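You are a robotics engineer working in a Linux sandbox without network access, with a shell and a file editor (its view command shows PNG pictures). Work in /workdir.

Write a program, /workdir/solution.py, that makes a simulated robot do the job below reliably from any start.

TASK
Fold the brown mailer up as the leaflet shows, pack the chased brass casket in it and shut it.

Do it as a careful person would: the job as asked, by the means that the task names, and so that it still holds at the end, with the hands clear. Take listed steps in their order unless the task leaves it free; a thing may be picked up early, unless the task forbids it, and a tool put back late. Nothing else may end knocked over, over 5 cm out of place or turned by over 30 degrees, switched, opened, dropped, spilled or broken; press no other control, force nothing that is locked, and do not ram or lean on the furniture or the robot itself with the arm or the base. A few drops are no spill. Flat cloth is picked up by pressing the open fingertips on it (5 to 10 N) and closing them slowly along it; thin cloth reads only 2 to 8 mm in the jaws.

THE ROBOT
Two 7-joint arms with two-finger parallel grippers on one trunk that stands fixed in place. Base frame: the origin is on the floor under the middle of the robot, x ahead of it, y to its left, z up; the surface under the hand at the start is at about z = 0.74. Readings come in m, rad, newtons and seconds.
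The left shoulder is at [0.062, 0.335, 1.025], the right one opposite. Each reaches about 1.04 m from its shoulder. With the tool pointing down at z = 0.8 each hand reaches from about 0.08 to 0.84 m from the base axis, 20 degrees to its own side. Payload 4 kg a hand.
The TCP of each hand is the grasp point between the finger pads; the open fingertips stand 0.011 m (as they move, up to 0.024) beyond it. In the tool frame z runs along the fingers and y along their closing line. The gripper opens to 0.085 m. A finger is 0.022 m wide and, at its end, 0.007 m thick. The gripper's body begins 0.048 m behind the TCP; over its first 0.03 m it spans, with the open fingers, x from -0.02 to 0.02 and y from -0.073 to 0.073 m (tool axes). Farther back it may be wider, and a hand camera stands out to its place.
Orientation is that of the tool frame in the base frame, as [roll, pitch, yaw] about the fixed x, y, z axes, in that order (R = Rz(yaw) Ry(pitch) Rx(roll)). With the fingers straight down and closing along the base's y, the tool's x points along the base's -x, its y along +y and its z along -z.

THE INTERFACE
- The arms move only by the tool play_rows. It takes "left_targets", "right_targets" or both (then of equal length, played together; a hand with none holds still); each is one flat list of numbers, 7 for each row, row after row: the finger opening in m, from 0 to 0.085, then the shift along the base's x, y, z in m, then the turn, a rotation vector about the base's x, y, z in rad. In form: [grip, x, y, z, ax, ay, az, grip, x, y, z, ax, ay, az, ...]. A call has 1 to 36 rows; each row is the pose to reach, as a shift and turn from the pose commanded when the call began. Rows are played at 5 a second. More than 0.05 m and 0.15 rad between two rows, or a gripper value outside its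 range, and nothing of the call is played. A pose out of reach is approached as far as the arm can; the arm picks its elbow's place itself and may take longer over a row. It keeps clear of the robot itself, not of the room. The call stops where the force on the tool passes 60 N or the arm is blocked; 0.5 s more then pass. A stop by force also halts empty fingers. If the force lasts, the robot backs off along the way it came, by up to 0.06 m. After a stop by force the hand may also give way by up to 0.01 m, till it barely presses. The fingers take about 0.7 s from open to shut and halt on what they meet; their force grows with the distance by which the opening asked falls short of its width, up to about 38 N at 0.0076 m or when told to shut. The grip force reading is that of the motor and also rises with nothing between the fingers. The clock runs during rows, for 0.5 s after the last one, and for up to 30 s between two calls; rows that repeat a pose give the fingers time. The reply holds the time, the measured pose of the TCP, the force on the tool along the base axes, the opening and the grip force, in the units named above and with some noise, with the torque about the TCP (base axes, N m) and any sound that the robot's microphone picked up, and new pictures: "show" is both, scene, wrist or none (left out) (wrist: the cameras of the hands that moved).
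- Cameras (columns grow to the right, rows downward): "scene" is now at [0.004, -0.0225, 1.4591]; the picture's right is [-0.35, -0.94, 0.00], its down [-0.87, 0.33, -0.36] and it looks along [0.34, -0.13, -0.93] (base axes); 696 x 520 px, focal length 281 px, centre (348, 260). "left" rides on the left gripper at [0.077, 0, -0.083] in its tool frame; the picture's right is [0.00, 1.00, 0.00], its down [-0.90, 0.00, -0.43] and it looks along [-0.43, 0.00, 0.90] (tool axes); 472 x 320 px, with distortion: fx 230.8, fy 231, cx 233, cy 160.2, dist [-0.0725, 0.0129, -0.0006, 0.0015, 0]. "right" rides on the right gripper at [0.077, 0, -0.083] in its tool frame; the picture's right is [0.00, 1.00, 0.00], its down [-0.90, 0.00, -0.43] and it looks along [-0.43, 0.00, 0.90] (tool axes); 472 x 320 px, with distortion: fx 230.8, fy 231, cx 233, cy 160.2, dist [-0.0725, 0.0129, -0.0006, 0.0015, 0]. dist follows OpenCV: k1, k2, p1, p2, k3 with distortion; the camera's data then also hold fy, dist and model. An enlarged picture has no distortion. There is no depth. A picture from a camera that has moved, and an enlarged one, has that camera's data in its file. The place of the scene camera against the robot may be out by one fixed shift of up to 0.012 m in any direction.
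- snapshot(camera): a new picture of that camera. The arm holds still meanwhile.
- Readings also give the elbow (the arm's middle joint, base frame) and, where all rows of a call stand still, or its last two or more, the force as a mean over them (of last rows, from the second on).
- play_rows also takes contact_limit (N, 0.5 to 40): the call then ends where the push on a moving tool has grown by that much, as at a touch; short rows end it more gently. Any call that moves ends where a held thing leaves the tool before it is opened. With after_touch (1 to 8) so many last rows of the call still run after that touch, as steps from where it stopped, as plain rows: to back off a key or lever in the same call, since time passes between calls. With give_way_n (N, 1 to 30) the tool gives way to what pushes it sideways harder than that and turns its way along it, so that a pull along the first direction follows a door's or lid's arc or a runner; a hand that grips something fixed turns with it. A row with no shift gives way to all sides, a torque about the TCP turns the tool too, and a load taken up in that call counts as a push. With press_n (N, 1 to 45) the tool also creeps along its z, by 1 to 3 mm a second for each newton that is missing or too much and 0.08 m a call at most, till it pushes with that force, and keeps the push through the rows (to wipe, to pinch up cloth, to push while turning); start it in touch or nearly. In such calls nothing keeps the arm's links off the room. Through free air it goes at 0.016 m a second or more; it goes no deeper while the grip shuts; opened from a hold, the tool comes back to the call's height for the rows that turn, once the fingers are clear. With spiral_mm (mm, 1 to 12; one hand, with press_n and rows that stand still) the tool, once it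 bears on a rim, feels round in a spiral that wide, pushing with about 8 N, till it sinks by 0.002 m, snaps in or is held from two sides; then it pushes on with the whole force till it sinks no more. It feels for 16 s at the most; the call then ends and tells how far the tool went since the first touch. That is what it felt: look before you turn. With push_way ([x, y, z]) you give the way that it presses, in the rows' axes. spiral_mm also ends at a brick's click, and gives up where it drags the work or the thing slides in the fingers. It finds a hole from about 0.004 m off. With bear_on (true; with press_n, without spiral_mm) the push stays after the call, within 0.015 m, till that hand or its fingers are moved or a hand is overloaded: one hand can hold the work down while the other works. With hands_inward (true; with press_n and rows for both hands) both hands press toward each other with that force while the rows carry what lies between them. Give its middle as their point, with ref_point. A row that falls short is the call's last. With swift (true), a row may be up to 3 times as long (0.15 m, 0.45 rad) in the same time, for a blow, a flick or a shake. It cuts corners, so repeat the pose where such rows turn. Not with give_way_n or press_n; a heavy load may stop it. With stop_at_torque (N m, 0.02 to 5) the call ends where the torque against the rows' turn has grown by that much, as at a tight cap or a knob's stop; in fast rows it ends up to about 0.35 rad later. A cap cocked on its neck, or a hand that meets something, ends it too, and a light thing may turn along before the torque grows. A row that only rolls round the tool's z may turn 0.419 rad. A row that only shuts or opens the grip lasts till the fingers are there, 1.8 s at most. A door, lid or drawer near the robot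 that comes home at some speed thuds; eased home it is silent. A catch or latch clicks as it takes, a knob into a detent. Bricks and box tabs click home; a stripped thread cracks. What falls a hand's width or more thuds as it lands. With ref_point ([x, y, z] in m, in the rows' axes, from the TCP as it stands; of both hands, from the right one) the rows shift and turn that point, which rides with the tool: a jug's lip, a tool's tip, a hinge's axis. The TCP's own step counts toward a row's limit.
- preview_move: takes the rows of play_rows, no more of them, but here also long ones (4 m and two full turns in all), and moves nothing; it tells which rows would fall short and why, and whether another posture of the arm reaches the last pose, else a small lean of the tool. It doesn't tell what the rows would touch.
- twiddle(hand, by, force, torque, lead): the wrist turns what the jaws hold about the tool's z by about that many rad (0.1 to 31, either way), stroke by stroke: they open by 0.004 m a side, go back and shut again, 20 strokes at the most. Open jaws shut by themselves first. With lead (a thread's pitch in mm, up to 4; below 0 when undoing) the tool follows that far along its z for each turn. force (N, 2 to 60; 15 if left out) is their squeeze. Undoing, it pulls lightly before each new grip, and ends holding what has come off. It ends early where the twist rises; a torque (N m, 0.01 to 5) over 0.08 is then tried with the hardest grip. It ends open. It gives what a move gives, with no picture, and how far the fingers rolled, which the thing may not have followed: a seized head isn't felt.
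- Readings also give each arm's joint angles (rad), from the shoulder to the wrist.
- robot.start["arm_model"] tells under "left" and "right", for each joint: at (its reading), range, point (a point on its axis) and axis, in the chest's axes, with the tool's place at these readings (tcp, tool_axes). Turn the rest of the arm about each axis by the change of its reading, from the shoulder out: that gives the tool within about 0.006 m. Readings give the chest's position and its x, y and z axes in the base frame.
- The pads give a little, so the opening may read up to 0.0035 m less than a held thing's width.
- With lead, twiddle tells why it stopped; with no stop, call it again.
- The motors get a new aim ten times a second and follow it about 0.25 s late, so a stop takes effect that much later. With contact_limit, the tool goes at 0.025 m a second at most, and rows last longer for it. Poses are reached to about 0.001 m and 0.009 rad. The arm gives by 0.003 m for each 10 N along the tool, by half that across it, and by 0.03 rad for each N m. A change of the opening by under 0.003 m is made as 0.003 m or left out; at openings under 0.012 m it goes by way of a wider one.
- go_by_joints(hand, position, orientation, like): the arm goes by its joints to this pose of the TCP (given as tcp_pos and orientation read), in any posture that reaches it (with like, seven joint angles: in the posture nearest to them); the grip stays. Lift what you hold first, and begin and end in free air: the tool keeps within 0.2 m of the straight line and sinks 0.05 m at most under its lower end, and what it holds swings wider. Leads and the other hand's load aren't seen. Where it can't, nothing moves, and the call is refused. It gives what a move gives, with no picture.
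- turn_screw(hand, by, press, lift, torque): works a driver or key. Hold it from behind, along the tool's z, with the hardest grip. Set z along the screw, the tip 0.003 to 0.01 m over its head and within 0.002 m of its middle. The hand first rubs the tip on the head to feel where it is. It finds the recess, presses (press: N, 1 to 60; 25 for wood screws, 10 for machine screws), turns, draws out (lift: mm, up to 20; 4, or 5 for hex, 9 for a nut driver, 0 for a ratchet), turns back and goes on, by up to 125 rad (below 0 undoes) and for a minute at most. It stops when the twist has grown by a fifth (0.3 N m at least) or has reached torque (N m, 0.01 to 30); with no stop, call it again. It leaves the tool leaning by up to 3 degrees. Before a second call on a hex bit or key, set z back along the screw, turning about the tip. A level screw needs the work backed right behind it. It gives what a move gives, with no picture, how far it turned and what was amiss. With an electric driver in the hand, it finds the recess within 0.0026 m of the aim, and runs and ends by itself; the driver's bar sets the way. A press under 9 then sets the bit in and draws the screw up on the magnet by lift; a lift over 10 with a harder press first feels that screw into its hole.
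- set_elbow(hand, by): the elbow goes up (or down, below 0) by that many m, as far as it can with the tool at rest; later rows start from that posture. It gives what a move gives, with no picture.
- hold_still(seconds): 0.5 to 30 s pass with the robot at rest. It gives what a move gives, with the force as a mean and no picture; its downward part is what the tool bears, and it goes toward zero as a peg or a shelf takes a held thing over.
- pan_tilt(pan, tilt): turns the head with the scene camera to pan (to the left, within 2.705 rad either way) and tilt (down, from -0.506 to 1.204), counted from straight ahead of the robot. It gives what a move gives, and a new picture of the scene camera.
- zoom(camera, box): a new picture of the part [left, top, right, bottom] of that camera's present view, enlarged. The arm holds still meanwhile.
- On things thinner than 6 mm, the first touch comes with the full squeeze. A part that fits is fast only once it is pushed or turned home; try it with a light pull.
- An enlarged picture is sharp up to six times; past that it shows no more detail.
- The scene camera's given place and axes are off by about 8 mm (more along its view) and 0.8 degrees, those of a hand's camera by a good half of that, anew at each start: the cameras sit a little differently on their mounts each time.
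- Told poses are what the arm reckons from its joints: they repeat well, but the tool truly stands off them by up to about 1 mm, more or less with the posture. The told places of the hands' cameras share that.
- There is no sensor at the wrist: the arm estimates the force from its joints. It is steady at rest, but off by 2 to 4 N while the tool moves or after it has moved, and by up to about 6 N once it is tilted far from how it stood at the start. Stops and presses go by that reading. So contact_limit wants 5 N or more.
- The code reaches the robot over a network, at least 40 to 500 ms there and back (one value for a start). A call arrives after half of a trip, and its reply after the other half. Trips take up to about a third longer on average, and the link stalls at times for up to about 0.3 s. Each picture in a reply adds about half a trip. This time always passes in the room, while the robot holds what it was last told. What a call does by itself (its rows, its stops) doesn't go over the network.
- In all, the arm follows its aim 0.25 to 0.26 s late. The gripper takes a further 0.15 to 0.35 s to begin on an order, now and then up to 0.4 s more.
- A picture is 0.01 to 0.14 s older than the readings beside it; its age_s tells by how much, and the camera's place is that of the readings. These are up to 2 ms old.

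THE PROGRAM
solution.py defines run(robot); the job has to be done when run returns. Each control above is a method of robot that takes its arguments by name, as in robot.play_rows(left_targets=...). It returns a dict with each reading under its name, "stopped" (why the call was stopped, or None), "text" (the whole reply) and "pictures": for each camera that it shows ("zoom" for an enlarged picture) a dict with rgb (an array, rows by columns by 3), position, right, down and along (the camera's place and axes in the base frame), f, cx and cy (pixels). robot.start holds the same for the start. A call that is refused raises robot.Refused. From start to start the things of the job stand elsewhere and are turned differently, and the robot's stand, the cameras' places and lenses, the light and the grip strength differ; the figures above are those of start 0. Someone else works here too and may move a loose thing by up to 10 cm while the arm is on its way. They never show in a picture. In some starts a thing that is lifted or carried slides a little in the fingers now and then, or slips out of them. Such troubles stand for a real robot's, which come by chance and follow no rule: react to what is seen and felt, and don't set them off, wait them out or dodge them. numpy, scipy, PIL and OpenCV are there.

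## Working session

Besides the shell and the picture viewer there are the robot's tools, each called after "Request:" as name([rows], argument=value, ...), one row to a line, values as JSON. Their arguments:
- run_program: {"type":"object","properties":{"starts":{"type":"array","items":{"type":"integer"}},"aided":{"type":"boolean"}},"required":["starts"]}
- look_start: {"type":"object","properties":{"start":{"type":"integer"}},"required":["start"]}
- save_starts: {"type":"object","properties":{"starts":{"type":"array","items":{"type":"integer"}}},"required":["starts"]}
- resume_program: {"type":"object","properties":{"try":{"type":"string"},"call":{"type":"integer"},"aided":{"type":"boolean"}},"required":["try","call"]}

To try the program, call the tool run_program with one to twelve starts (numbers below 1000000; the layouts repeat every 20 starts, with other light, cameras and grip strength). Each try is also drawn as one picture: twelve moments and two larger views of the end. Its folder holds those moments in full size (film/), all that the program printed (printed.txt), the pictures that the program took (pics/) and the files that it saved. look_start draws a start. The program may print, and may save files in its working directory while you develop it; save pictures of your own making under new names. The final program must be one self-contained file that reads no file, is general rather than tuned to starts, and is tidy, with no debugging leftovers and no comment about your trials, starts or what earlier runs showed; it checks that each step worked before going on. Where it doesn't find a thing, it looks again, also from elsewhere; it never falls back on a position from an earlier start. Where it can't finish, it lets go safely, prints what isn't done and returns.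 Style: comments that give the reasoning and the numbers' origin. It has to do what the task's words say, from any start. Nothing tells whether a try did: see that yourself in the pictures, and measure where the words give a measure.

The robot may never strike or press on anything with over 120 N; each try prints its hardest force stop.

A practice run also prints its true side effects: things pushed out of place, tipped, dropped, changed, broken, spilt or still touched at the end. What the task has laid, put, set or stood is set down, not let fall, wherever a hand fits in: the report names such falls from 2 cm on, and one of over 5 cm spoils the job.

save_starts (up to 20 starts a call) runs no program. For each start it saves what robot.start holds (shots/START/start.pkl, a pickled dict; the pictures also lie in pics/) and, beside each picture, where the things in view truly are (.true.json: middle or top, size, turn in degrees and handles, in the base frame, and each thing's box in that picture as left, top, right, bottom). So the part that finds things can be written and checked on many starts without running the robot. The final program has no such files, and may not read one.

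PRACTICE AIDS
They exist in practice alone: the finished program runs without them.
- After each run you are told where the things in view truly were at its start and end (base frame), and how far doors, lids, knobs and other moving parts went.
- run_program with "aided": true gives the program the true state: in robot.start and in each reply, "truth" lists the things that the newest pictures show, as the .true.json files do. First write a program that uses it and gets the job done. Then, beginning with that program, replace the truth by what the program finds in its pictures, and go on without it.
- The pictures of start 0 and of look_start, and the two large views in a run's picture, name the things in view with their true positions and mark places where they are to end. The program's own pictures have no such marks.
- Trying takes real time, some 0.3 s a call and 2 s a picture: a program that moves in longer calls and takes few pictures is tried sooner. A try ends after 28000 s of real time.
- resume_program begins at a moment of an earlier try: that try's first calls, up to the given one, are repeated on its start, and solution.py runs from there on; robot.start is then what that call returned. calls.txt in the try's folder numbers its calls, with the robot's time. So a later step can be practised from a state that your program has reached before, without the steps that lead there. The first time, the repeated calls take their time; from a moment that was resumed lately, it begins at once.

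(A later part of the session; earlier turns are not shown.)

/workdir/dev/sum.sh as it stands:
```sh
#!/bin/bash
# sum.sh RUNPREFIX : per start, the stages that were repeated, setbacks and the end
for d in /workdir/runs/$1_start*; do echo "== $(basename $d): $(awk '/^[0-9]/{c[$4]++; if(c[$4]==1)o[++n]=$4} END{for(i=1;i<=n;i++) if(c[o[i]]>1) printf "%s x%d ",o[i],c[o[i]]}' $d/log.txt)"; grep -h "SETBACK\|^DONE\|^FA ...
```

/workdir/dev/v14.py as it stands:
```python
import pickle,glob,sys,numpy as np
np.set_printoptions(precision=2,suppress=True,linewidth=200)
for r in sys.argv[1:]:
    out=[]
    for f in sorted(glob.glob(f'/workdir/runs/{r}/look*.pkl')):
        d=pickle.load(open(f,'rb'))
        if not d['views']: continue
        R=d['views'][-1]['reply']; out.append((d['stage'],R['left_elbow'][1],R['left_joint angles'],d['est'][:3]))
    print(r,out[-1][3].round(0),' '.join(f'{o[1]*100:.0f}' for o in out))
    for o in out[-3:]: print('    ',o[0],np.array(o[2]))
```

Request:
run_program(starts=[29,36,39,35,26,21,28,30], aided=true)

```text
start 29: the program ran to its end; ended at 904 s after 354 calls; force stops 0; side effects: none; picture: runs/058_start29/film.png
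truly, at the start (base frame, m): brown mailer middle [0.422, -0.143, 0.741], turned -120.0 degrees; chased brass casket middle [0.473, 0.155, 0.756], turned 142.0 degrees; brown mailer inside top [0.425, -0.145, 0.743], turned -120.0 degrees; brown mailer right lid wing middle [0.513, -0.314, 0.741], turned to 0.0 degrees (shut 90.0, open 0.0); brown mailer left inner wall middle [0.514, 0.018, 0.741], turned to 0.0 degrees (shut 90.0, open 0.0); brown mailer right back ear middle [0.436, -0.282, 0.741], turned to 0.0 degrees (shut 90.0, open 0.0); brown mailer left wall top middle [0.499, -0.01, 0.741], turned to 0.0 degrees (shut 90.0, open 0.0); brown mailer lid middle [0.564, -0.224, 0.741], turned to -0.0 degrees (shut 90.0, open 0.0); brown mailer tuck flap middle [0.63, -0.263, 0.741], turned to -0.0 degrees (shut 90.0, open 0.0); brown mailer left outer wall middle [0.483, -0.037, 0.741], turned to -0.0 degrees (shut 90.0, open 0.0); brown mailer back wall middle [0.494, -0.184, 0.741], turned to -0.0 degrees (shut 90.0, open 0.0); brown mailer left front ear middle [0.408, -0.004, 0.741], turned to -0.0 degrees (shut 90.0, open 0.0); brown mailer right outer wall middle [0.361, -0.249, 0.741], turned to -0.0 degrees (shut 90.0, open 0.0); brown mailer right wall top middle [0.345, -0.276, 0.741], turned to 0.0 degrees (shut 90.0, open 0.0); brown mailer right inner wall middle [0.33, -0.303, 0.741], turned to 0.0 degrees (shut 90.0, open 0.0); brown mailer left back ear middle [0.549, -0.085, 0.741], turned to 0.0 degrees (shut 90.0, open 0.0)
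truly, at the end (base frame, m): brown mailer middle [0.477, -0.178, 0.741], turned -81.0 degrees; chased brass casket middle [0.47, -0.181, 0.759], turned 98.0 degrees; brown mailer inside top [0.481, -0.178, 0.743], turned -81.0 degrees; brown mailer left wall top middle [0.463, -0.089, 0.798], turned to 93.1 degrees (shut 90.0, open 0.0); brown mailer right wall top middle [0.49, -0.268, 0.798], turned to 94.0 degrees (shut 90.0, open 0.0); brown mailer left outer wall middle [0.463, -0.086, 0.77], turned to 89.5 degrees (shut 90.0, open 0.0); brown mailer right outer wall middle [0.491, -0.271, 0.77], turned to 89.5 degrees (shut 90.0, open 0.0); brown mailer left back ear middle [0.493, -0.085, 0.768], turned to 89.5 degrees (shut 90.0, open 0.0); brown mailer left inner wall middle [0.464, -0.093, 0.77], turned to 86.2 degrees (shut 90.0, open 0.0); brown mailer left lid wing middle [0.466, -0.101, 0.776], turned to 101.9 degrees (shut 90.0, open 0.0); brown mailer left front ear middle [0.433, -0.094, 0.769], turned to 89.5 degrees (shut 90.0, open 0.0); brown mailer right inner wall middle [0.49, -0.264, 0.77], turned to 85.3 degrees (shut 90.0, open 0.0); brown mailer right lid wing middle [0.489, -0.255, 0.776], turned to 101.9 degrees (shut 90.0, open 0.0); brown mailer lid middle [0.477, -0.178, 0.796], turned to 91.5 degrees (shut 90.0, open 0.0); brown mailer front wall middle [0.423, -0.187, 0.77], turned to 89.4 degrees (shut 90.0, open 0.0); brown mailer tuck flap middle [0.426, -0.186, 0.769], turned to 88.0 degrees (shut 90.0, open 0.0)
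truly, parts that move: brown mailer right lid wing turns from 90 (shut) to 0 (open) degrees: 0 at the start, -1.5 to 172 on the way, 101.9 at the end; brown mailer left inner wall turns from 90 (shut) to 0 (open) degrees: 0 at the start, 0 to 108.8 on the way, 86.2 at the end; brown mailer right back ear turns from 90 (shut) to 0 (open) degrees: 0 at the start, -18 to 142.4 on the way, 89.5 at the end; brown mailer left wall top turns from 90 (shut) to 0 (open) degrees: 0 at the start, 0 to 99.5 on the way, 93.1 at the end; brown mailer lid turns from 90 (shut) to 0 (open) degrees: -0 at the start, -60.8 to 91.5 on the way, 91.5 at the end; brown mailer tuck flap turns from 90 (shut) to 0 (open) degrees: -0 at the start, -0 to 102.8 on the way, 88 at the end; brown mailer left outer wall turns from 90 (shut) to 0 (open) degrees: -0 at the start, -0 to 90.5 on the way, 89.5 at the end; brown mailer back wall turns from 90 (shut) to 0 (open) degrees: -0 at the start, -1 to 142.8 on the way, 91 at the end

start 36: the program ran to its end; ended at 841 s after 349 calls; force stops 0; side effects: none; picture: runs/058_start36/film.png
truly, at the start (base frame, m): brown mailer middle [0.392, -0.098, 0.741], turned -89.0 degrees; chased brass casket middle [0.482, 0.241, 0.756], turned 25.0 degrees; brown mailer inside top [0.396, -0.098, 0.743], turned -89.0 degrees; brown mailer right lid wing middle [0.558, -0.199, 0.741], turned to 0.0 degrees (shut 90.0, open 0.0); brown mailer right back ear middle [0.475, -0.211, 0.741], turned to 0.0 degrees (shut 90.0, open 0.0); brown mailer right inner wall middle [0.395, -0.283, 0.741], turned to 0.0 degrees (shut 90.0, open 0.0); brown mailer right wall top middle [0.394, -0.252, 0.741], turned to 0.0 degrees (shut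 90.0, open 0.0); brown mailer right outer wall middle [0.394, -0.22, 0.741], turned to -0.0 degrees (shut 90.0, open 0.0); brown mailer lid middle [0.556, -0.096, 0.741], turned to -0.0 degrees (shut 90.0, open 0.0); brown mailer tuck flap middle [0.633, -0.095, 0.741], turned to -0.0 degrees (shut 90.0, open 0.0); brown mailer back wall middle [0.475, -0.097, 0.741], turned to -0.0 degrees (shut 90.0, open 0.0); brown mailer left inner wall middle [0.39, 0.087, 0.741], turned to 0.0 degrees (shut 90.0, open 0.0); brown mailer left wall top middle [0.391, 0.056, 0.741], turned to 0.0 degrees (shut 90.0, open 0.0); brown mailer left back ear middle [0.472, 0.017, 0.741], turned to 0.0 degrees (shut 90.0, open 0.0); brown mailer right front ear middle [0.313, -0.212, 0.741], turned to -0.0 degrees (shut 90.0, open 0.0); brown mailer left outer wall middle [0.391, 0.024, 0.741], turned to -0.0 degrees (shut 90.0, open 0.0)
truly, at the end (base frame, m): brown mailer middle [0.474, -0.138, 0.741], turned -86.0 degrees; chased brass casket middle [0.469, -0.138, 0.759], turned 94.0 degrees; brown mailer inside top [0.478, -0.138, 0.743], turned -86.0 degrees; brown mailer left wall top middle [0.467, -0.048, 0.798], turned to 93.8 degrees (shut 90.0, open 0.0); brown mailer right wall top middle [0.48, -0.228, 0.798], turned to 92.9 degrees (shut 90.0, open 0.0); brown mailer left outer wall middle [0.467, -0.045, 0.77], turned to 89.5 degrees (shut 90.0, open 0.0); brown mailer right outer wall middle [0.481, -0.231, 0.77], turned to 89.5 degrees (shut 90.0, open 0.0); brown mailer left inner wall middle [0.468, -0.052, 0.77], turned to 85.4 degrees (shut 90.0, open 0.0); brown mailer left front ear middle [0.437, -0.05, 0.769], turned to 89.5 degrees (shut 90.0, open 0.0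); brown mailer right inner wall middle [0.48, -0.224, 0.77], turned to 86.4 degrees (shut 90.0, open 0.0); brown mailer left lid wing middle [0.469, -0.06, 0.776], turned to 101.8 degrees (shut 90.0, open 0.0); brown mailer left back ear middle [0.497, -0.046, 0.768], turned to 89.5 degrees (shut 90.0, open 0.0); brown mailer right lid wing middle [0.48, -0.215, 0.776], turned to 101.8 degrees (shut 90.0, open 0.0); brown mailer lid middle [0.474, -0.138, 0.796], turned to 91.5 degrees (shut 90.0, open 0.0); brown mailer front wall middle [0.42, -0.142, 0.77], turned to 89.4 degrees (shut 90.0, open 0.0); brown mailer tuck flap middle [0.423, -0.142, 0.769], turned to 88.0 degrees (shut 90.0, open 0.0)
truly, parts that move: brown mailer right lid wing turns from 90 (shut) to 0 (open) degrees: 0 at the start, -1.5 to 172 on the way, 101.8 at the end; brown mailer right back ear turns from 90 (shut) to 0 (open) degrees: 0 at the start, -17.3 to 142.2 on the way, 89.5 at the end; brown mailer right inner wall turns from 90 (shut) to 0 (open) degrees: 0 at the start, -1.5 to 109.5 on the way, 86.4 at the end; brown mailer right wall top turns from 90 (shut) to 0 (open) degrees: 0 at the start, 0 to 98.6 on the way, 92.9 at the end; brown mailer right outer wall turns from 90 (shut) to 0 (open) degrees: -0 at the start, -0 to 90.4 on the way, 89.5 at the end; brown mailer lid turns from 90 (shut) to 0 (open) degrees: -0 at the start, -65 to 91.5 on the way, 91.5 at the end; brown mailer tuck flap turns from 90 (shut) to 0 (open) degrees: -0 at the start, -0 to 102.7 on the way, 88 at the end; brown mailer back wall turns from 90 (shut) to 0 (open) degrees: -0 at the start, -1 to 142.5 on the way, 91 at the end

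start 39: the program ran to its end; ended at 756 s after 354 calls; force stops 0; side effects: none; picture: runs/058_start39/film.png
truly, at the start (base frame, m): brown mailer middle [0.446, -0.093, 0.741], turned -78.0 degrees; chased brass casket middle [0.527, 0.199, 0.756], turned -119.0 degrees; brown mailer inside top [0.45, -0.092, 0.743], turned -78.0 degrees; brown mailer left inner wall middle [0.408, 0.088, 0.741], turned to 0.0 degrees (shut 90.0, open 0.0); brown mailer right outer wall middle [0.471, -0.212, 0.741], turned to -0.0 degrees (shut 90.0, open 0.0); brown mailer right front ear middle [0.39, -0.221, 0.741], turned to -0.0 degrees (shut 90.0, open 0.0); brown mailer left wall top middle [0.414, 0.058, 0.741], turned to 0.0 degrees (shut 90.0, open 0.0); brown mailer right wall top middle [0.478, -0.243, 0.741], turned to 0.0 degrees (shut 90.0, open 0.0); brown mailer front wall middle [0.366, -0.11, 0.741], turned to 0.0 degrees (shut 90.0, open 0.0); brown mailer left outer wall middle [0.421, 0.027, 0.741], turned to -0.0 degrees (shut 90.0, open 0.0); brown mailer right inner wall middle [0.484, -0.274, 0.741], turned to 0.0 degrees (shut 90.0, open 0.0); brown mailer left back ear middle [0.502, 0.035, 0.741], turned to 0.0 degrees (shut 90.0, open 0.0); brown mailer right back ear middle [0.549, -0.187, 0.741], turned to 0.0 degrees (shut 90.0, open 0.0); brown mailer back wall middle [0.527, -0.076, 0.741], turned to -0.0 degrees (shut 90.0, open 0.0); brown mailer left front ear middle [0.343, 0.002, 0.741], turned to -0.0 degrees (shut 90.0, open 0.0); brown mailer left lid wing middle [0.586, 0.041, 0.741], turned to 0.0 degrees (shut 90.0, open 0.0)
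truly, at the end (base frame, m): brown mailer middle [0.475, -0.137, 0.741], turned -83.0 degrees; chased brass casket middle [0.469, -0.138, 0.759], turned -83.0 degrees; brown mailer inside top [0.479, -0.136, 0.743], turned -83.0 degrees; brown mailer right wall top middle [0.486, -0.226, 0.798], turned to 92.7 degrees (shut 90.0, open 0.0); brown mailer left wall top middle [0.463, -0.047, 0.798], turned to 94.2 degrees (shut 90.0, open 0.0); brown mailer right front ear middle [0.456, -0.23, 0.769], turned to 89.5 degrees (shut 90.0, open 0.0); brown mailer right outer wall middle [0.486, -0.23, 0.77], turned to 89.5 degrees (shut 90.0, open 0.0); brown mailer left outer wall middle [0.463, -0.044, 0.77], turned to 89.5 degrees (shut 90.0, open 0.0); brown mailer right inner wall middle [0.486, -0.223, 0.77], turned to 86.6 degrees (shut 90.0, open 0.0); brown mailer right lid wing middle [0.485, -0.214, 0.776], turned to 101.5 degrees (shut 90.0, open 0.0); brown mailer left inner wall middle [0.464, -0.051, 0.77], turned to 85.1 degrees (shut 90.0, open 0.0); brown mailer left back ear middle [0.493, -0.044, 0.768], turned to 89.5 degrees (shut 90.0, open 0.0); brown mailer left front ear middle [0.433, -0.051, 0.769], turned to 89.5 degrees (shut 90.0, open 0.0); brown mailer left lid wing middle [0.466, -0.06, 0.776], turned to 101.6 degrees (shut 90.0, open 0.0); brown mailer right back ear middle [0.516, -0.223, 0.768], turned to 89.5 degrees (shut 90.0, open 0.0); brown mailer lid middle [0.475, -0.137, 0.796], turned to 91.5 degrees (shut 90.0, open 0.0)
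truly, parts that move: brown mailer left inner wall turns from 90 (shut) to 0 (open) degrees: 0 at the start, -0.5 to 107.6 on the way, 85.1 at the end; brown mailer right outer wall turns from 90 (shut) to 0 (open) degrees: -0 at the start, -0 to 90.4 on the way, 89.5 at the end; brown mailer right front ear turns from 90 (shut) to 0 (open) degrees: -0 at the start, -25.7 to 146.3 on the way, 89.5 at the end; brown mailer left wall top turns from 90 (shut) to 0 (open) degrees: 0 at the start, 0 to 99.5 on the way, 94.2 at the end; brown mailer right wall top turns from 90 (shut) to 0 (open) degrees: 0 at the start, 0 to 96.7 on the way, 92.7 at the end; brown mailer front wall turns from 90 (shut) to 0 (open) degrees: 0 at the start, 0 to 145.5 on the way, 89.4 at the end; brown mailer left outer wall turns from 90 (shut) to 0 (open) degrees: -0 at the start, -0 to 90.5 on the way, 89.5 at the end; brown mailer right inner wall turns from 90 (shut) to 0 (open) degrees: 0 at the start, -1.5 to 108.4 on the way, 86.6 at the end

start 35: the program ran to its end; ended at 757 s after 338 calls; force stops 0; side effects: none; picture: runs/058_start35/film.png
truly, at the start (base frame, m): brown mailer middle [0.328, -0.224, 0.741], turned -61.0 degrees; chased brass casket middle [0.402, 0.182, 0.756], turned 173.0 degrees; brown mailer inside top [0.332, -0.222, 0.743], turned -61.0 degrees; brown mailer left lid wing middle [0.422, -0.054, 0.741], turned to 0.0 degrees (shut 90.0, open 0.0); brown mailer left back ear middle [0.344, -0.085, 0.741], turned to 0.0 degrees (shut 90.0, open 0.0); brown mailer left inner wall middle [0.238, -0.062, 0.741], turned to 0.0 degrees (shut 90.0, open 0.0); brown mailer left wall top middle [0.253, -0.089, 0.741], turned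 to 0.0 degrees (shut 90.0, open 0.0); brown mailer right inner wall middle [0.418, -0.385, 0.741], turned to 0.0 degrees (shut 90.0, open 0.0); brown mailer left outer wall middle [0.269, -0.117, 0.741], turned to -0.0 degrees (shut 90.0, open 0.0); brown mailer lid middle [0.471, -0.144, 0.741], turned to -0.0 degrees (shut 90.0, open 0.0); brown mailer right wall top middle [0.403, -0.358, 0.741], turned to 0.0 degrees (shut 90.0, open 0.0); brown mailer tuck flap middle [0.539, -0.107, 0.741], turned to -0.0 degrees (shut 90.0, open 0.0); brown mailer back wall middle [0.4, -0.183, 0.741], turned to -0.0 degrees (shut 90.0, open 0.0); brown mailer right outer wall middle [0.387, -0.33, 0.741], turned to -0.0 degrees (shut 90.0, open 0.0); brown mailer left front ear middle [0.202, -0.164, 0.741], turned to -0.0 degrees (shut 90.0, open 0.0); brown mailer right back ear middle [0.454, -0.283, 0.741], turned to 0.0 degrees (shut 90.0, open 0.0)
truly, at the end (base frame, m): brown mailer middle [0.468, -0.13, 0.741], turned -84.0 degrees; chased brass casket middle [0.461, -0.13, 0.759], turned 96.0 degrees; brown mailer inside top [0.472, -0.13, 0.743], turned -84.0 degrees; brown mailer left wall top middle [0.459, -0.041, 0.798], turned to 93.2 degrees (shut 90.0, open 0.0); brown mailer right wall top middle [0.478, -0.22, 0.798], turned to 92.8 degrees (shut 90.0, open 0.0); brown mailer left outer wall middle [0.459, -0.037, 0.77], turned to 89.5 degrees (shut 90.0, open 0.0); brown mailer right front ear middle [0.447, -0.223, 0.769], turned to 89.5 degrees (shut 90.0, open 0.0); brown mailer right outer wall middle [0.478, -0.223, 0.77], turned to 89.5 degrees (shut 90.0, open 0.0); brown mailer left inner wall middle [0.459, -0.044, 0.77], turned to 86.1 degrees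 (shut 90.0, open 0.0); brown mailer left back ear middle [0.489, -0.038, 0.768], turned to 89.5 degrees (shut 90.0, open 0.0); brown mailer left front ear middle [0.429, -0.044, 0.769], turned to 89.5 degrees (shut 90.0, open 0.0); brown mailer right inner wall middle [0.477, -0.216, 0.77], turned to 86.5 degrees (shut 90.0, open 0.0); brown mailer left lid wing middle [0.461, -0.053, 0.776], turned to 101.6 degrees (shut 90.0, open 0.0); brown mailer right lid wing middle [0.477, -0.208, 0.776], turned to 101.6 degrees (shut 90.0, open 0.0); brown mailer right back ear middle [0.507, -0.217, 0.768], turned to 89.5 degrees (shut 90.0, open 0.0); brown mailer lid middle [0.469, -0.13, 0.796], turned to 91.5 degrees (shut 90.0, open 0.0)
truly, parts that move: brown mailer left lid wing turns from 90 (shut) to 0 (open) degrees: 0 at the start, -1.2 to 172 on the way, 101.6 at the end; brown mailer left back ear turns from 90 (shut) to 0 (open) degrees: 0 at the start, -20.4 to 139.4 on the way, 89.5 at the end; brown mailer left inner wall turns from 90 (shut) to 0 (open) degrees: 0 at the start, -1.4 to 107.7 on the way, 86.1 at the end; brown mailer left wall top turns from 90 (shut) to 0 (open) degrees: 0 at the start, 0 to 99.5 on the way, 93.2 at the end; brown mailer right inner wall turns from 90 (shut) to 0 (open) degrees: 0 at the start, -0.6 to 109.5 on the way, 86.5 at the end; brown mailer left outer wall turns from 90 (shut) to 0 (open) degrees: -0 at the start, -0 to 90.5 on the way, 89.5 at the end; brown mailer lid turns from 90 (shut) to 0 (open) degrees: -0 at the start, -64.6 to 91.5 on the way, 91.5 at the end; brown mailer right wall top turns from 90 (shut) to 0 (open) degrees: 0 at the start, 0 to 97.6 on the way, 92.8 at the end

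start 26: the program ran to its end; ended at 754 s after 359 calls; force stops 0; side effects: none; picture: runs/058_start26/film.png
truly, at the start (base frame, m): brown mailer middle [0.4, -0.114, 0.741], turned -117.0 degrees; chased brass casket middle [0.464, 0.247, 0.756], turned 113.0 degrees; brown mailer inside top [0.403, -0.116, 0.743], turned -117.0 degrees; brown mailer left inner wall middle [0.482, 0.052, 0.741], turned to 0.0 degrees (shut 90.0, open 0.0); brown mailer lid middle [0.546, -0.187, 0.741], turned to -0.0 degrees (shut 90.0, open 0.0); brown mailer right lid wing middle [0.501, -0.279, 0.741], turned to 0.0 degrees (shut 90.0, open 0.0); brown mailer back wall middle [0.474, -0.151, 0.741], turned to -0.0 degrees (shut 90.0, open 0.0); brown mailer right back ear middle [0.422, -0.252, 0.741], turned to 0.0 degrees (shut 90.0, open 0.0); brown mailer left wall top middle [0.468, 0.024, 0.741], turned to 0.0 degrees (shut 90.0, open 0.0); brown mailer tuck flap middle [0.615, -0.221, 0.741], turned to -0.0 degrees (shut 90.0, open 0.0); brown mailer left outer wall middle [0.454, -0.005, 0.741], turned to -0.0 degrees (shut 90.0, open 0.0); brown mailer left front ear middle [0.378, 0.024, 0.741], turned to -0.0 degrees (shut 90.0, open 0.0); brown mailer right outer wall middle [0.345, -0.223, 0.741], turned to -0.0 degrees (shut 90.0, open 0.0); brown mailer left lid wing middle [0.593, -0.095, 0.741], turned to 0.0 degrees (shut 90.0, open 0.0); brown mailer right wall top middle [0.331, -0.252, 0.741], turned to 0.0 degrees (shut 90.0, open 0.0); brown mailer left back ear middle [0.523, -0.049, 0.741], turned to 0.0 degrees (shut 90.0, open 0.0)
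truly, at the end (base frame, m): brown mailer middle [0.475, -0.14, 0.741], turned -86.0 degrees; chased brass casket middle [0.47, -0.14, 0.759], turned 94.0 degrees; brown mailer inside top [0.479, -0.14, 0.743], turned -86.0 degrees; brown mailer right wall top middle [0.482, -0.23, 0.798], turned to 92.8 degrees (shut 90.0, open 0.0); brown mailer left wall top middle [0.469, -0.05, 0.798], turned to 93.4 degrees (shut 90.0, open 0.0); brown mailer right outer wall middle [0.482, -0.234, 0.77], turned to 89.5 degrees (shut 90.0, open 0.0); brown mailer left outer wall middle [0.469, -0.047, 0.77], turned to 89.5 degrees (shut 90.0, open 0.0); brown mailer right inner wall middle [0.482, -0.226, 0.77], turned to 86.4 degrees (shut 90.0, open 0.0); brown mailer left front ear middle [0.438, -0.053, 0.769], turned to 89.5 degrees (shut 90.0, open 0.0); brown mailer left inner wall middle [0.469, -0.054, 0.77], turned to 85.9 degrees (shut 90.0, open 0.0); brown mailer right lid wing middle [0.482, -0.218, 0.776], turned to 101.6 degrees (shut 90.0, open 0.0); brown mailer left lid wing middle [0.471, -0.063, 0.776], turned to 101.6 degrees (shut 90.0, open 0.0); brown mailer left back ear middle [0.499, -0.048, 0.768], turned to 89.5 degrees (shut 90.0, open 0.0); brown mailer lid middle [0.476, -0.14, 0.796], turned to 91.5 degrees (shut 90.0, open 0.0); brown mailer front wall middle [0.421, -0.144, 0.77], turned to 89.4 degrees (shut 90.0, open 0.0); brown mailer tuck flap middle [0.424, -0.144, 0.769], turned to 88.0 degrees (shut 90.0, open 0.0)
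truly, parts that move: brown mailer left inner wall turns from 90 (shut) to 0 (open) degrees: 0 at the start, -1.5 to 107.8 on the way, 85.9 at the end; brown mailer lid turns from 90 (shut) to 0 (open) degrees: -0 at the start, -66.5 to 91.5 on the way, 91.5 at the end; brown mailer right lid wing turns from 90 (shut) to 0 (open) degrees: 0 at the start, -1.7 to 172 on the way, 101.6 at the end; brown mailer back wall turns from 90 (shut) to 0 (open) degrees: -0 at the start, -1 to 141.8 on the way, 91 at the end; brown mailer right back ear turns from 90 (shut) to 0 (open) degrees: 0 at the start, -14.6 to 142.6 on the way, 89.5 at the end; brown mailer left wall top turns from 90 (shut) to 0 (open) degrees: 0 at the start, 0 to 99.5 on the way, 93.4 at the end; brown mailer tuck flap turns from 90 (shut) to 0 (open) degrees: -0 at the start, -0 to 102.8 on the way, 88 at the end; brown mailer left outer wall turns from 90 (shut) to 0 (open) degrees: -0 at the start, -0 to 90.5 on the way, 89.5 at the end

start 21: the program ran to its end; ended at 745 s after 333 calls; force stops 0; side effects: none; picture: runs/058_start21/film.png
truly, at the start (base frame, m): brown mailer middle [0.393, -0.074, 0.741], turned -107.0 degrees; chased brass casket middle [0.472, 0.204, 0.756], turned 112.0 degrees; brown mailer inside top [0.397, -0.075, 0.743], turned -107.0 degrees; brown mailer right lid wing middle [0.519, -0.221, 0.741], turned to 0.0 degrees (shut 90.0, open 0.0); brown mailer right back ear middle [0.437, -0.207, 0.741], turned to 0.0 degrees (shut 90.0, open 0.0); brown mailer lid middle [0.549, -0.123, 0.741], turned to -0.0 degrees (shut 90.0, open 0.0); brown mailer tuck flap middle [0.623, -0.146, 0.741], turned to -0.0 degrees (shut 90.0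, open 0.0); brown mailer back wall middle [0.472, -0.099, 0.741], turned to -0.0 degrees (shut 90.0, open 0.0); brown mailer right outer wall middle [0.357, -0.191, 0.741], turned to -0.0 degrees (shut 90.0, open 0.0); brown mailer right wall top middle [0.347, -0.221, 0.741], turned to 0.0 degrees (shut 90.0, open 0.0); brown mailer right inner wall middle [0.338, -0.251, 0.741], turned to 0.0 degrees (shut 90.0, open 0.0); brown mailer left inner wall middle [0.448, 0.103, 0.741], turned to 0.0 degrees (shut 90.0, open 0.0); brown mailer left wall top middle [0.439, 0.073, 0.741], turned to 0.0 degrees (shut 90.0, open 0.0); brown mailer left outer wall middle [0.43, 0.042, 0.741], turned to -0.0 degrees (shut 90.0, open 0.0); brown mailer left front ear middle [0.35, 0.059, 0.741], turned to -0.0 degrees (shut 90.0, open 0.0); brown mailer left lid wing middle [0.58, -0.025, 0.741], turned to 0.0 degrees (shut 90.0, open 0.0)
truly, at the end (base frame, m): brown mailer middle [0.468, -0.145, 0.741], turned -89.0 degrees; chased brass casket middle [0.462, -0.145, 0.759], turned 91.0 degrees; brown mailer inside top [0.472, -0.145, 0.743], turned -89.0 degrees; brown mailer right wall top middle [0.47, -0.235, 0.798], turned to 93.3 degrees (shut 90.0, open 0.0); brown mailer left wall top middle [0.466, -0.055, 0.798], turned to 94.1 degrees (shut 90.0, open 0.0); brown mailer right outer wall middle [0.47, -0.239, 0.77], turned to 89.5 degrees (shut 90.0, open 0.0); brown mailer right front ear middle [0.439, -0.236, 0.769], turned to 89.5 degrees (shut 90.0, open 0.0); brown mailer left outer wall middle [0.466, -0.052, 0.77], turned to 89.5 degrees (shut 90.0, open 0.0); brown mailer right inner wall middle [0.47, -0.232, 0.77], turned to 86.0 degrees (shut 90.0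, open 0.0); brown mailer left front ear middle [0.435, -0.056, 0.769], turned to 89.5 degrees (shut 90.0, open 0.0); brown mailer right lid wing middle [0.47, -0.223, 0.776], turned to 101.6 degrees (shut 90.0, open 0.0); brown mailer left inner wall middle [0.466, -0.059, 0.77], turned to 85.2 degrees (shut 90.0, open 0.0); brown mailer left lid wing middle [0.467, -0.067, 0.776], turned to 101.7 degrees (shut 90.0, open 0.0); brown mailer right back ear middle [0.5, -0.235, 0.768], turned to 89.5 degrees (shut 90.0, open 0.0); brown mailer left back ear middle [0.496, -0.055, 0.768], turned to 89.5 degrees (shut 90.0, open 0.0); brown mailer lid middle [0.469, -0.145, 0.796], turned to 91.5 degrees (shut 90.0, open 0.0)
truly, parts that move: brown mailer right lid wing turns from 90 (shut) to 0 (open) degrees: 0 at the start, -1.5 to 172 on the way, 101.6 at the end; brown mailer right back ear turns from 90 (shut) to 0 (open) degrees: 0 at the start, -18.9 to 141.9 on the way, 89.5 at the end; brown mailer lid turns from 90 (shut) to 0 (open) degrees: -0 at the start, -64.7 to 91.5 on the way, 91.5 at the end; brown mailer tuck flap turns from 90 (shut) to 0 (open) degrees: -0 at the start, -0 to 103.1 on the way, 88 at the end; brown mailer back wall turns from 90 (shut) to 0 (open) degrees: -0 at the start, -1.3 to 143.1 on the way, 91 at the end; brown mailer right outer wall turns from 90 (shut) to 0 (open) degrees: -0 at the start, -0 to 90.4 on the way, 89.5 at the end; brown mailer right wall top turns from 90 (shut) to 0 (open) degrees: 0 at the start, 0 to 98.5 on the way, 93.3 at the end; brown mailer right inner wall turns from 90 (shut) to 0 (open) degrees: 0 at the start, -1.5 to 109 on the way, 86 at the end

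start 28: the program ran to its end; ended at 758 s after 336 calls; force stops 0; side effects: none; picture: runs/058_start28/film.png
truly, at the start (base frame, m): brown mailer middle [0.346, -0.039, 0.741], turned -82.0 degrees; chased brass casket middle [0.355, 0.221, 0.756], turned -42.0 degrees; brown mailer inside top [0.35, -0.038, 0.743], turned -82.0 degrees; brown mailer right back ear middle [0.442, -0.14, 0.741], turned to 0.0 degrees (shut 90.0, open 0.0); brown mailer right outer wall middle [0.363, -0.16, 0.741], turned to -0.0 degrees (shut 90.0, open 0.0); brown mailer right lid wing middle [0.523, -0.118, 0.741], turned to 0.0 degrees (shut 90.0, open 0.0); brown mailer right wall top middle [0.368, -0.191, 0.741], turned to 0.0 degrees (shut 90.0, open 0.0); brown mailer back wall middle [0.428, -0.027, 0.741], turned to -0.0 degrees (shut 90.0, open 0.0); brown mailer right inner wall middle [0.372, -0.222, 0.741], turned to 0.0 degrees (shut 90.0, open 0.0); brown mailer lid middle [0.508, -0.016, 0.741], turned to -0.0 degrees (shut 90.0, open 0.0); brown mailer right front ear middle [0.282, -0.163, 0.741], turned to -0.0 degrees (shut 90.0, open 0.0); brown mailer tuck flap middle [0.584, -0.005, 0.741], turned to -0.0 degrees (shut 90.0, open 0.0); brown mailer front wall middle [0.265, -0.05, 0.741], turned to 0.0 degrees (shut 90.0, open 0.0); brown mailer left lid wing middle [0.494, 0.086, 0.741], turned to 0.0 degrees (shut 90.0, open 0.0); brown mailer left back ear middle [0.411, 0.085, 0.741], turned to 0.0 degrees (shut 90.0, open 0.0); brown mailer left inner wall middle [0.32, 0.145, 0.741], turned to 0.0 degrees (shut 90.0, open 0.0)
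truly, at the end (base frame, m): brown mailer middle [0.469, -0.135, 0.741], turned -86.0 degrees; chased brass casket middle [0.463, -0.135, 0.759], turned -86.0 degrees; brown mailer inside top [0.473, -0.135, 0.743], turned -86.0 degrees; brown mailer left wall top middle [0.462, -0.045, 0.798], turned to 93.8 degrees (shut 90.0, open 0.0); brown mailer right wall top middle [0.475, -0.225, 0.798], turned to 93.1 degrees (shut 90.0, open 0.0); brown mailer left outer wall middle [0.462, -0.042, 0.77], turned to 89.5 degrees (shut 90.0, open 0.0); brown mailer right outer wall middle [0.475, -0.228, 0.77], turned to 89.5 degrees (shut 90.0, open 0.0); brown mailer right inner wall middle [0.475, -0.221, 0.77], turned to 86.1 degrees (shut 90.0, open 0.0); brown mailer left inner wall middle [0.463, -0.049, 0.77], turned to 85.4 degrees (shut 90.0, open 0.0); brown mailer left front ear middle [0.432, -0.047, 0.769], turned to 89.5 degrees (shut 90.0, open 0.0); brown mailer right lid wing middle [0.475, -0.213, 0.776], turned to 101.6 degrees (shut 90.0, open 0.0); brown mailer left lid wing middle [0.464, -0.057, 0.776], turned to 101.6 degrees (shut 90.0, open 0.0); brown mailer left back ear middle [0.492, -0.043, 0.768], turned to 89.5 degrees (shut 90.0, open 0.0); brown mailer right back ear middle [0.505, -0.223, 0.768], turned to 89.5 degrees (shut 90.0, open 0.0); brown mailer lid middle [0.469, -0.135, 0.796], turned to 91.5 degrees (shut 90.0, open 0.0); brown mailer front wall middle [0.415, -0.139, 0.77], turned to 89.4 degrees (shut 90.0, open 0.0)
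truly, parts that move: brown mailer right back ear turns from 90 (shut) to 0 (open) degrees: 0 at the start, -19.3 to 143.9 on the way, 89.5 at the end; brown mailer right outer wall turns from 90 (shut) to 0 (open) degrees: -0 at the start, -0 to 90.4 on the way, 89.5 at the end; brown mailer right lid wing turns from 90 (shut) to 0 (open) degrees: 0 at the start, -1.7 to 172 on the way, 101.6 at the end; brown mailer right wall top turns from 90 (shut) to 0 (open) degrees: 0 at the start, 0 to 99 on the way, 93.1 at the end; brown mailer back wall turns from 90 (shut) to 0 (open) degrees: -0 at the start, -1.4 to 143.3 on the way, 91 at the end; brown mailer right inner wall turns from 90 (shut) to 0 (open) degrees: 0 at the start, -1.4 to 108.3 on the way, 86.1 at the end; brown mailer lid turns from 90 (shut) to 0 (open) degrees: -0 at the start, -63.6 to 91.5 on the way, 91.5 at the end; brown mailer right front ear turns from 90 (shut) to 0 (open) degrees: -0 at the start, -27.9 to 148.2 on the way, 89.5 at the end

start 30: the program ran to its end; ended at 773 s after 345 calls; force stops 0; side effects: none; picture: runs/058_start30/film.png
truly, at the start (base frame, m): brown mailer middle [0.433, -0.209, 0.741], turned -65.0 degrees; chased brass casket middle [0.509, 0.154, 0.756], turned -97.0 degrees; brown mailer inside top [0.436, -0.207, 0.743], turned -65.0 degrees; brown mailer left inner wall middle [0.354, -0.041, 0.741], turned to 0.0 degrees (shut 90.0, open 0.0); brown mailer left wall top middle [0.367, -0.069, 0.741], turned to 0.0 degrees (shut 90.0, open 0.0); brown mailer left outer wall middle [0.381, -0.098, 0.741], turned to -0.0 degrees (shut 90.0, open 0.0); brown mailer left back ear middle [0.458, -0.071, 0.741], turned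 to 0.0 degrees (shut 90.0, open 0.0); brown mailer right front ear middle [0.408, -0.346, 0.741], turned to -0.0 degrees (shut 90.0, open 0.0); brown mailer left lid wing middle [0.537, -0.046, 0.741], turned to 0.0 degrees (shut 90.0, open 0.0); brown mailer left front ear middle [0.311, -0.14, 0.741], turned to -0.0 degrees (shut 90.0, open 0.0); brown mailer right outer wall middle [0.485, -0.319, 0.741], turned to -0.0 degrees (shut 90.0, open 0.0); brown mailer right wall top middle [0.498, -0.348, 0.741], turned to 0.0 degrees (shut 90.0, open 0.0); brown mailer right inner wall middle [0.511, -0.376, 0.741], turned to 0.0 degrees (shut 90.0, open 0.0); brown mailer front wall middle [0.358, -0.244, 0.741], turned to 0.0 degrees (shut 90.0, open 0.0); brown mailer right back ear middle [0.554, -0.277, 0.741], turned to 0.0 degrees (shut 90.0, open 0.0); brown mailer back wall middle [0.507, -0.173, 0.741], turned to -0.0 degrees (shut 90.0, open 0.0)
truly, at the end (base frame, m): brown mailer middle [0.47, -0.167, 0.741], turned -81.0 degrees; chased brass casket middle [0.463, -0.167, 0.759], turned -81.0 degrees; brown mailer inside top [0.474, -0.167, 0.743], turned -81.0 degrees; brown mailer left wall top middle [0.457, -0.078, 0.798], turned to 93.0 degrees (shut 90.0, open 0.0); brown mailer right wall top middle [0.484, -0.256, 0.798], turned to 93.1 degrees (shut 90.0, open 0.0); brown mailer right front ear middle [0.454, -0.261, 0.769], turned to 89.5 degrees (shut 90.0, open 0.0); brown mailer left outer wall middle [0.456, -0.075, 0.77], turned to 89.5 degrees (shut 90.0, open 0.0); brown mailer right outer wall middle [0.485, -0.26, 0.77], turned to 89.5 degrees (shut 90.0, open 0.0); brown mailer left back ear middle [0.486, -0.074, 0.768], turned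 to 89.5 degrees (shut 90.0, open 0.0); brown mailer right inner wall middle [0.484, -0.253, 0.77], turned to 86.2 degrees (shut 90.0, open 0.0); brown mailer left inner wall middle [0.457, -0.082, 0.77], turned to 86.2 degrees (shut 90.0, open 0.0); brown mailer right lid wing middle [0.483, -0.244, 0.776], turned to 101.6 degrees (shut 90.0, open 0.0); brown mailer left lid wing middle [0.459, -0.09, 0.776], turned to 101.6 degrees (shut 90.0, open 0.0); brown mailer left front ear middle [0.426, -0.083, 0.769], turned to 89.5 degrees (shut 90.0, open 0.0); brown mailer right back ear middle [0.514, -0.252, 0.768], turned to 89.5 degrees (shut 90.0, open 0.0); brown mailer lid middle [0.471, -0.167, 0.796], turned to 91.5 degrees (shut 90.0, open 0.0)
truly, parts that move: brown mailer left inner wall turns from 90 (shut) to 0 (open) degrees: 0 at the start, -0.3 to 108.7 on the way, 86.2 at the end; brown mailer left wall top turns from 90 (shut) to 0 (open) degrees: 0 at the start, 0 to 99.5 on the way, 93 at the end; brown mailer left outer wall turns from 90 (shut) to 0 (open) degrees: -0 at the start, -0 to 90.5 on the way, 89.5 at the end; brown mailer left back ear turns from 90 (shut) to 0 (open) degrees: 0 at the start, -18.2 to 142.7 on the way, 89.5 at the end; brown mailer right front ear turns from 90 (shut) to 0 (open) degrees: -0 at the start, -23.7 to 147.1 on the way, 89.5 at the end; brown mailer left lid wing turns from 90 (shut) to 0 (open) degrees: 0 at the start, -1.2 to 172 on the way, 101.6 at the end; brown mailer left front ear turns from 90 (shut) to 0 (open) degrees: -0 at the start, -23.7 to 148.5 on the way, 89.5 at the end; brown mailer right outer wall turns from 90 (shut) to 0 (open) degrees: -0 at the start, -0 to 90.4 on the way, 89.5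 at the end
```

```bash
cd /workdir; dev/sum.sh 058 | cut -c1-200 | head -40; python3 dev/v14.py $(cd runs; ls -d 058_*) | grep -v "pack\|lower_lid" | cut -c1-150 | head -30
```

```text
== 058_start21: survey x2 lock_side+1 x3 lock_side-1 x2 shut x2 
DONE 744.3
== 058_start26: survey x2 slide x4 lock_side+1 x3 lock_side-1 x2 shut x2 
DONE 753.5
== 058_start28: survey x2 slide x2 lock_side+1 x3 lock_side-1 x2 shut x2 
DONE 757.7
== 058_start29: survey x2 slide x3 lock_side+1 x3 lock_side-1 x2 shut x2 
DONE 902.0
== 058_start30: survey x2 slide x2 lock_side+1 x3 lock_side-1 x2 shut x2 
DONE 772.2
== 058_start35: survey x2 slide x2 lock_side+1 x3 lock_side-1 x2 shut x2 
DONE 756.5
== 058_start36: survey x2 back_wall x2 lock_side+1 x3 lock_side-1 x2 shut x2 
 SETBACK back_wall c54 a pose is out of reach [1444, 995, 196, 183]
DONE 839.8
== 058_start39: survey x2 slide x2 back_wall x2 lock_side+1 x3 lock_side-1 x2 shut x2 
 SETBACK back_wall c63 a pose is out of reach [1444, 995, 196, 183]
DONE 755.9
058_start21 [ 468. -147.  -89.] 31 31 29 29 29 29 29 29 29 16 16 16 16 16 29 29 30 28 28 27 14 27 28 28 10 27
     shut [ 0.73  0.99  0.21  1.03 -0.63  1.31 -0.45]
     shut [ 0.34  0.48 -0.25  1.72 -0.01  0.89  2.15]
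058_start26 [ 476. -140.  -85.] 31 29 29 29 29 29 29 30 30 29 30 30 16 16 17 17 16 29 29 30 28 28 28 14 28 29 28 10 28
     shut [ 0.71  0.98  0.21  1.05 -0.63  1.29 -0.46]
     shut [ 0.32  0.48 -0.25  1.71 -0.01  0.89  2.18]
058_start28 [ 469. -135.  -86.] 31 32 31 30 30 30 30 30 30 30 17 16 16 16 17 30 30 31 29 29 28 14 28 31 31 13 28
     shut [ 0.63  0.96  0.02  1.09 -0.48  1.22 -0.53]
     shut [ 0.33  0.47 -0.24  1.73 -0.01  0.89  2.17]
058_start29 [ 478. -179.  -81.] 31 27 28 28 28 28 28 28 28 28 28 15 14 15 14 14 27 27 28 26 26 26 11 26 27 27 9 25
     shut [ 0.74  1.02  0.17  0.97 -0.62  1.27 -0.61]
     shut [ 0.41  0.53 -0.24  1.63  0.02  0.93  2.08]
058_start30 [ 469. -166.  -81.] 31 24 27 27 28 28 28 28 28 28 14 14 14 14 14 28 28 28 27 27 26 11 26 26 26 8 26
     shut [ 0.78  0.99  0.28  1.05 -0.71  1.27 -0.55]
     shut [ 0.37  0.51 -0.27  1.67  0.02  0.91  2.09]
058_start35 [ 468. -131.  -84.] 31 25 29 31 31 32 32 31 31 31 18 18 18 18 18 31 31 32 30 31 29 15 30 34 34 15 28
     shut [ 0.58  0.95 -0.08  1.12 -0.41  1.17 -0.59]
     shut [ 0.31  0.47 -0.25  1.73 -0.01  0.89  2.18]
058_start36 [ 474. -139.  -86.] 31 30 29 29 28 29 30 29 29 29 16 16 16 16 15 28 28 30 28 28 27 13 27 25 25 7 27
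     shut [ 0.82  1.    0.45  1.07 -0.83  1.35 -0.38]
     shut [ 0.33  0.48 -0.24  1.72 -0.02  0.89  2.18]
058_start39 [ 476. -136.  -82.] 31 29 29 29 29 28 29 29 29 29 29 15 15 15 15 15 29 29 30 28 28 27 13 27 27 27 9 28
     shut [ 0.77  0.97  0.35  1.12 -0.75  1.29 -0.43]
     shut [ 0.32  0.47 -0.24  1.72 -0.01  0.89  2.18]
```

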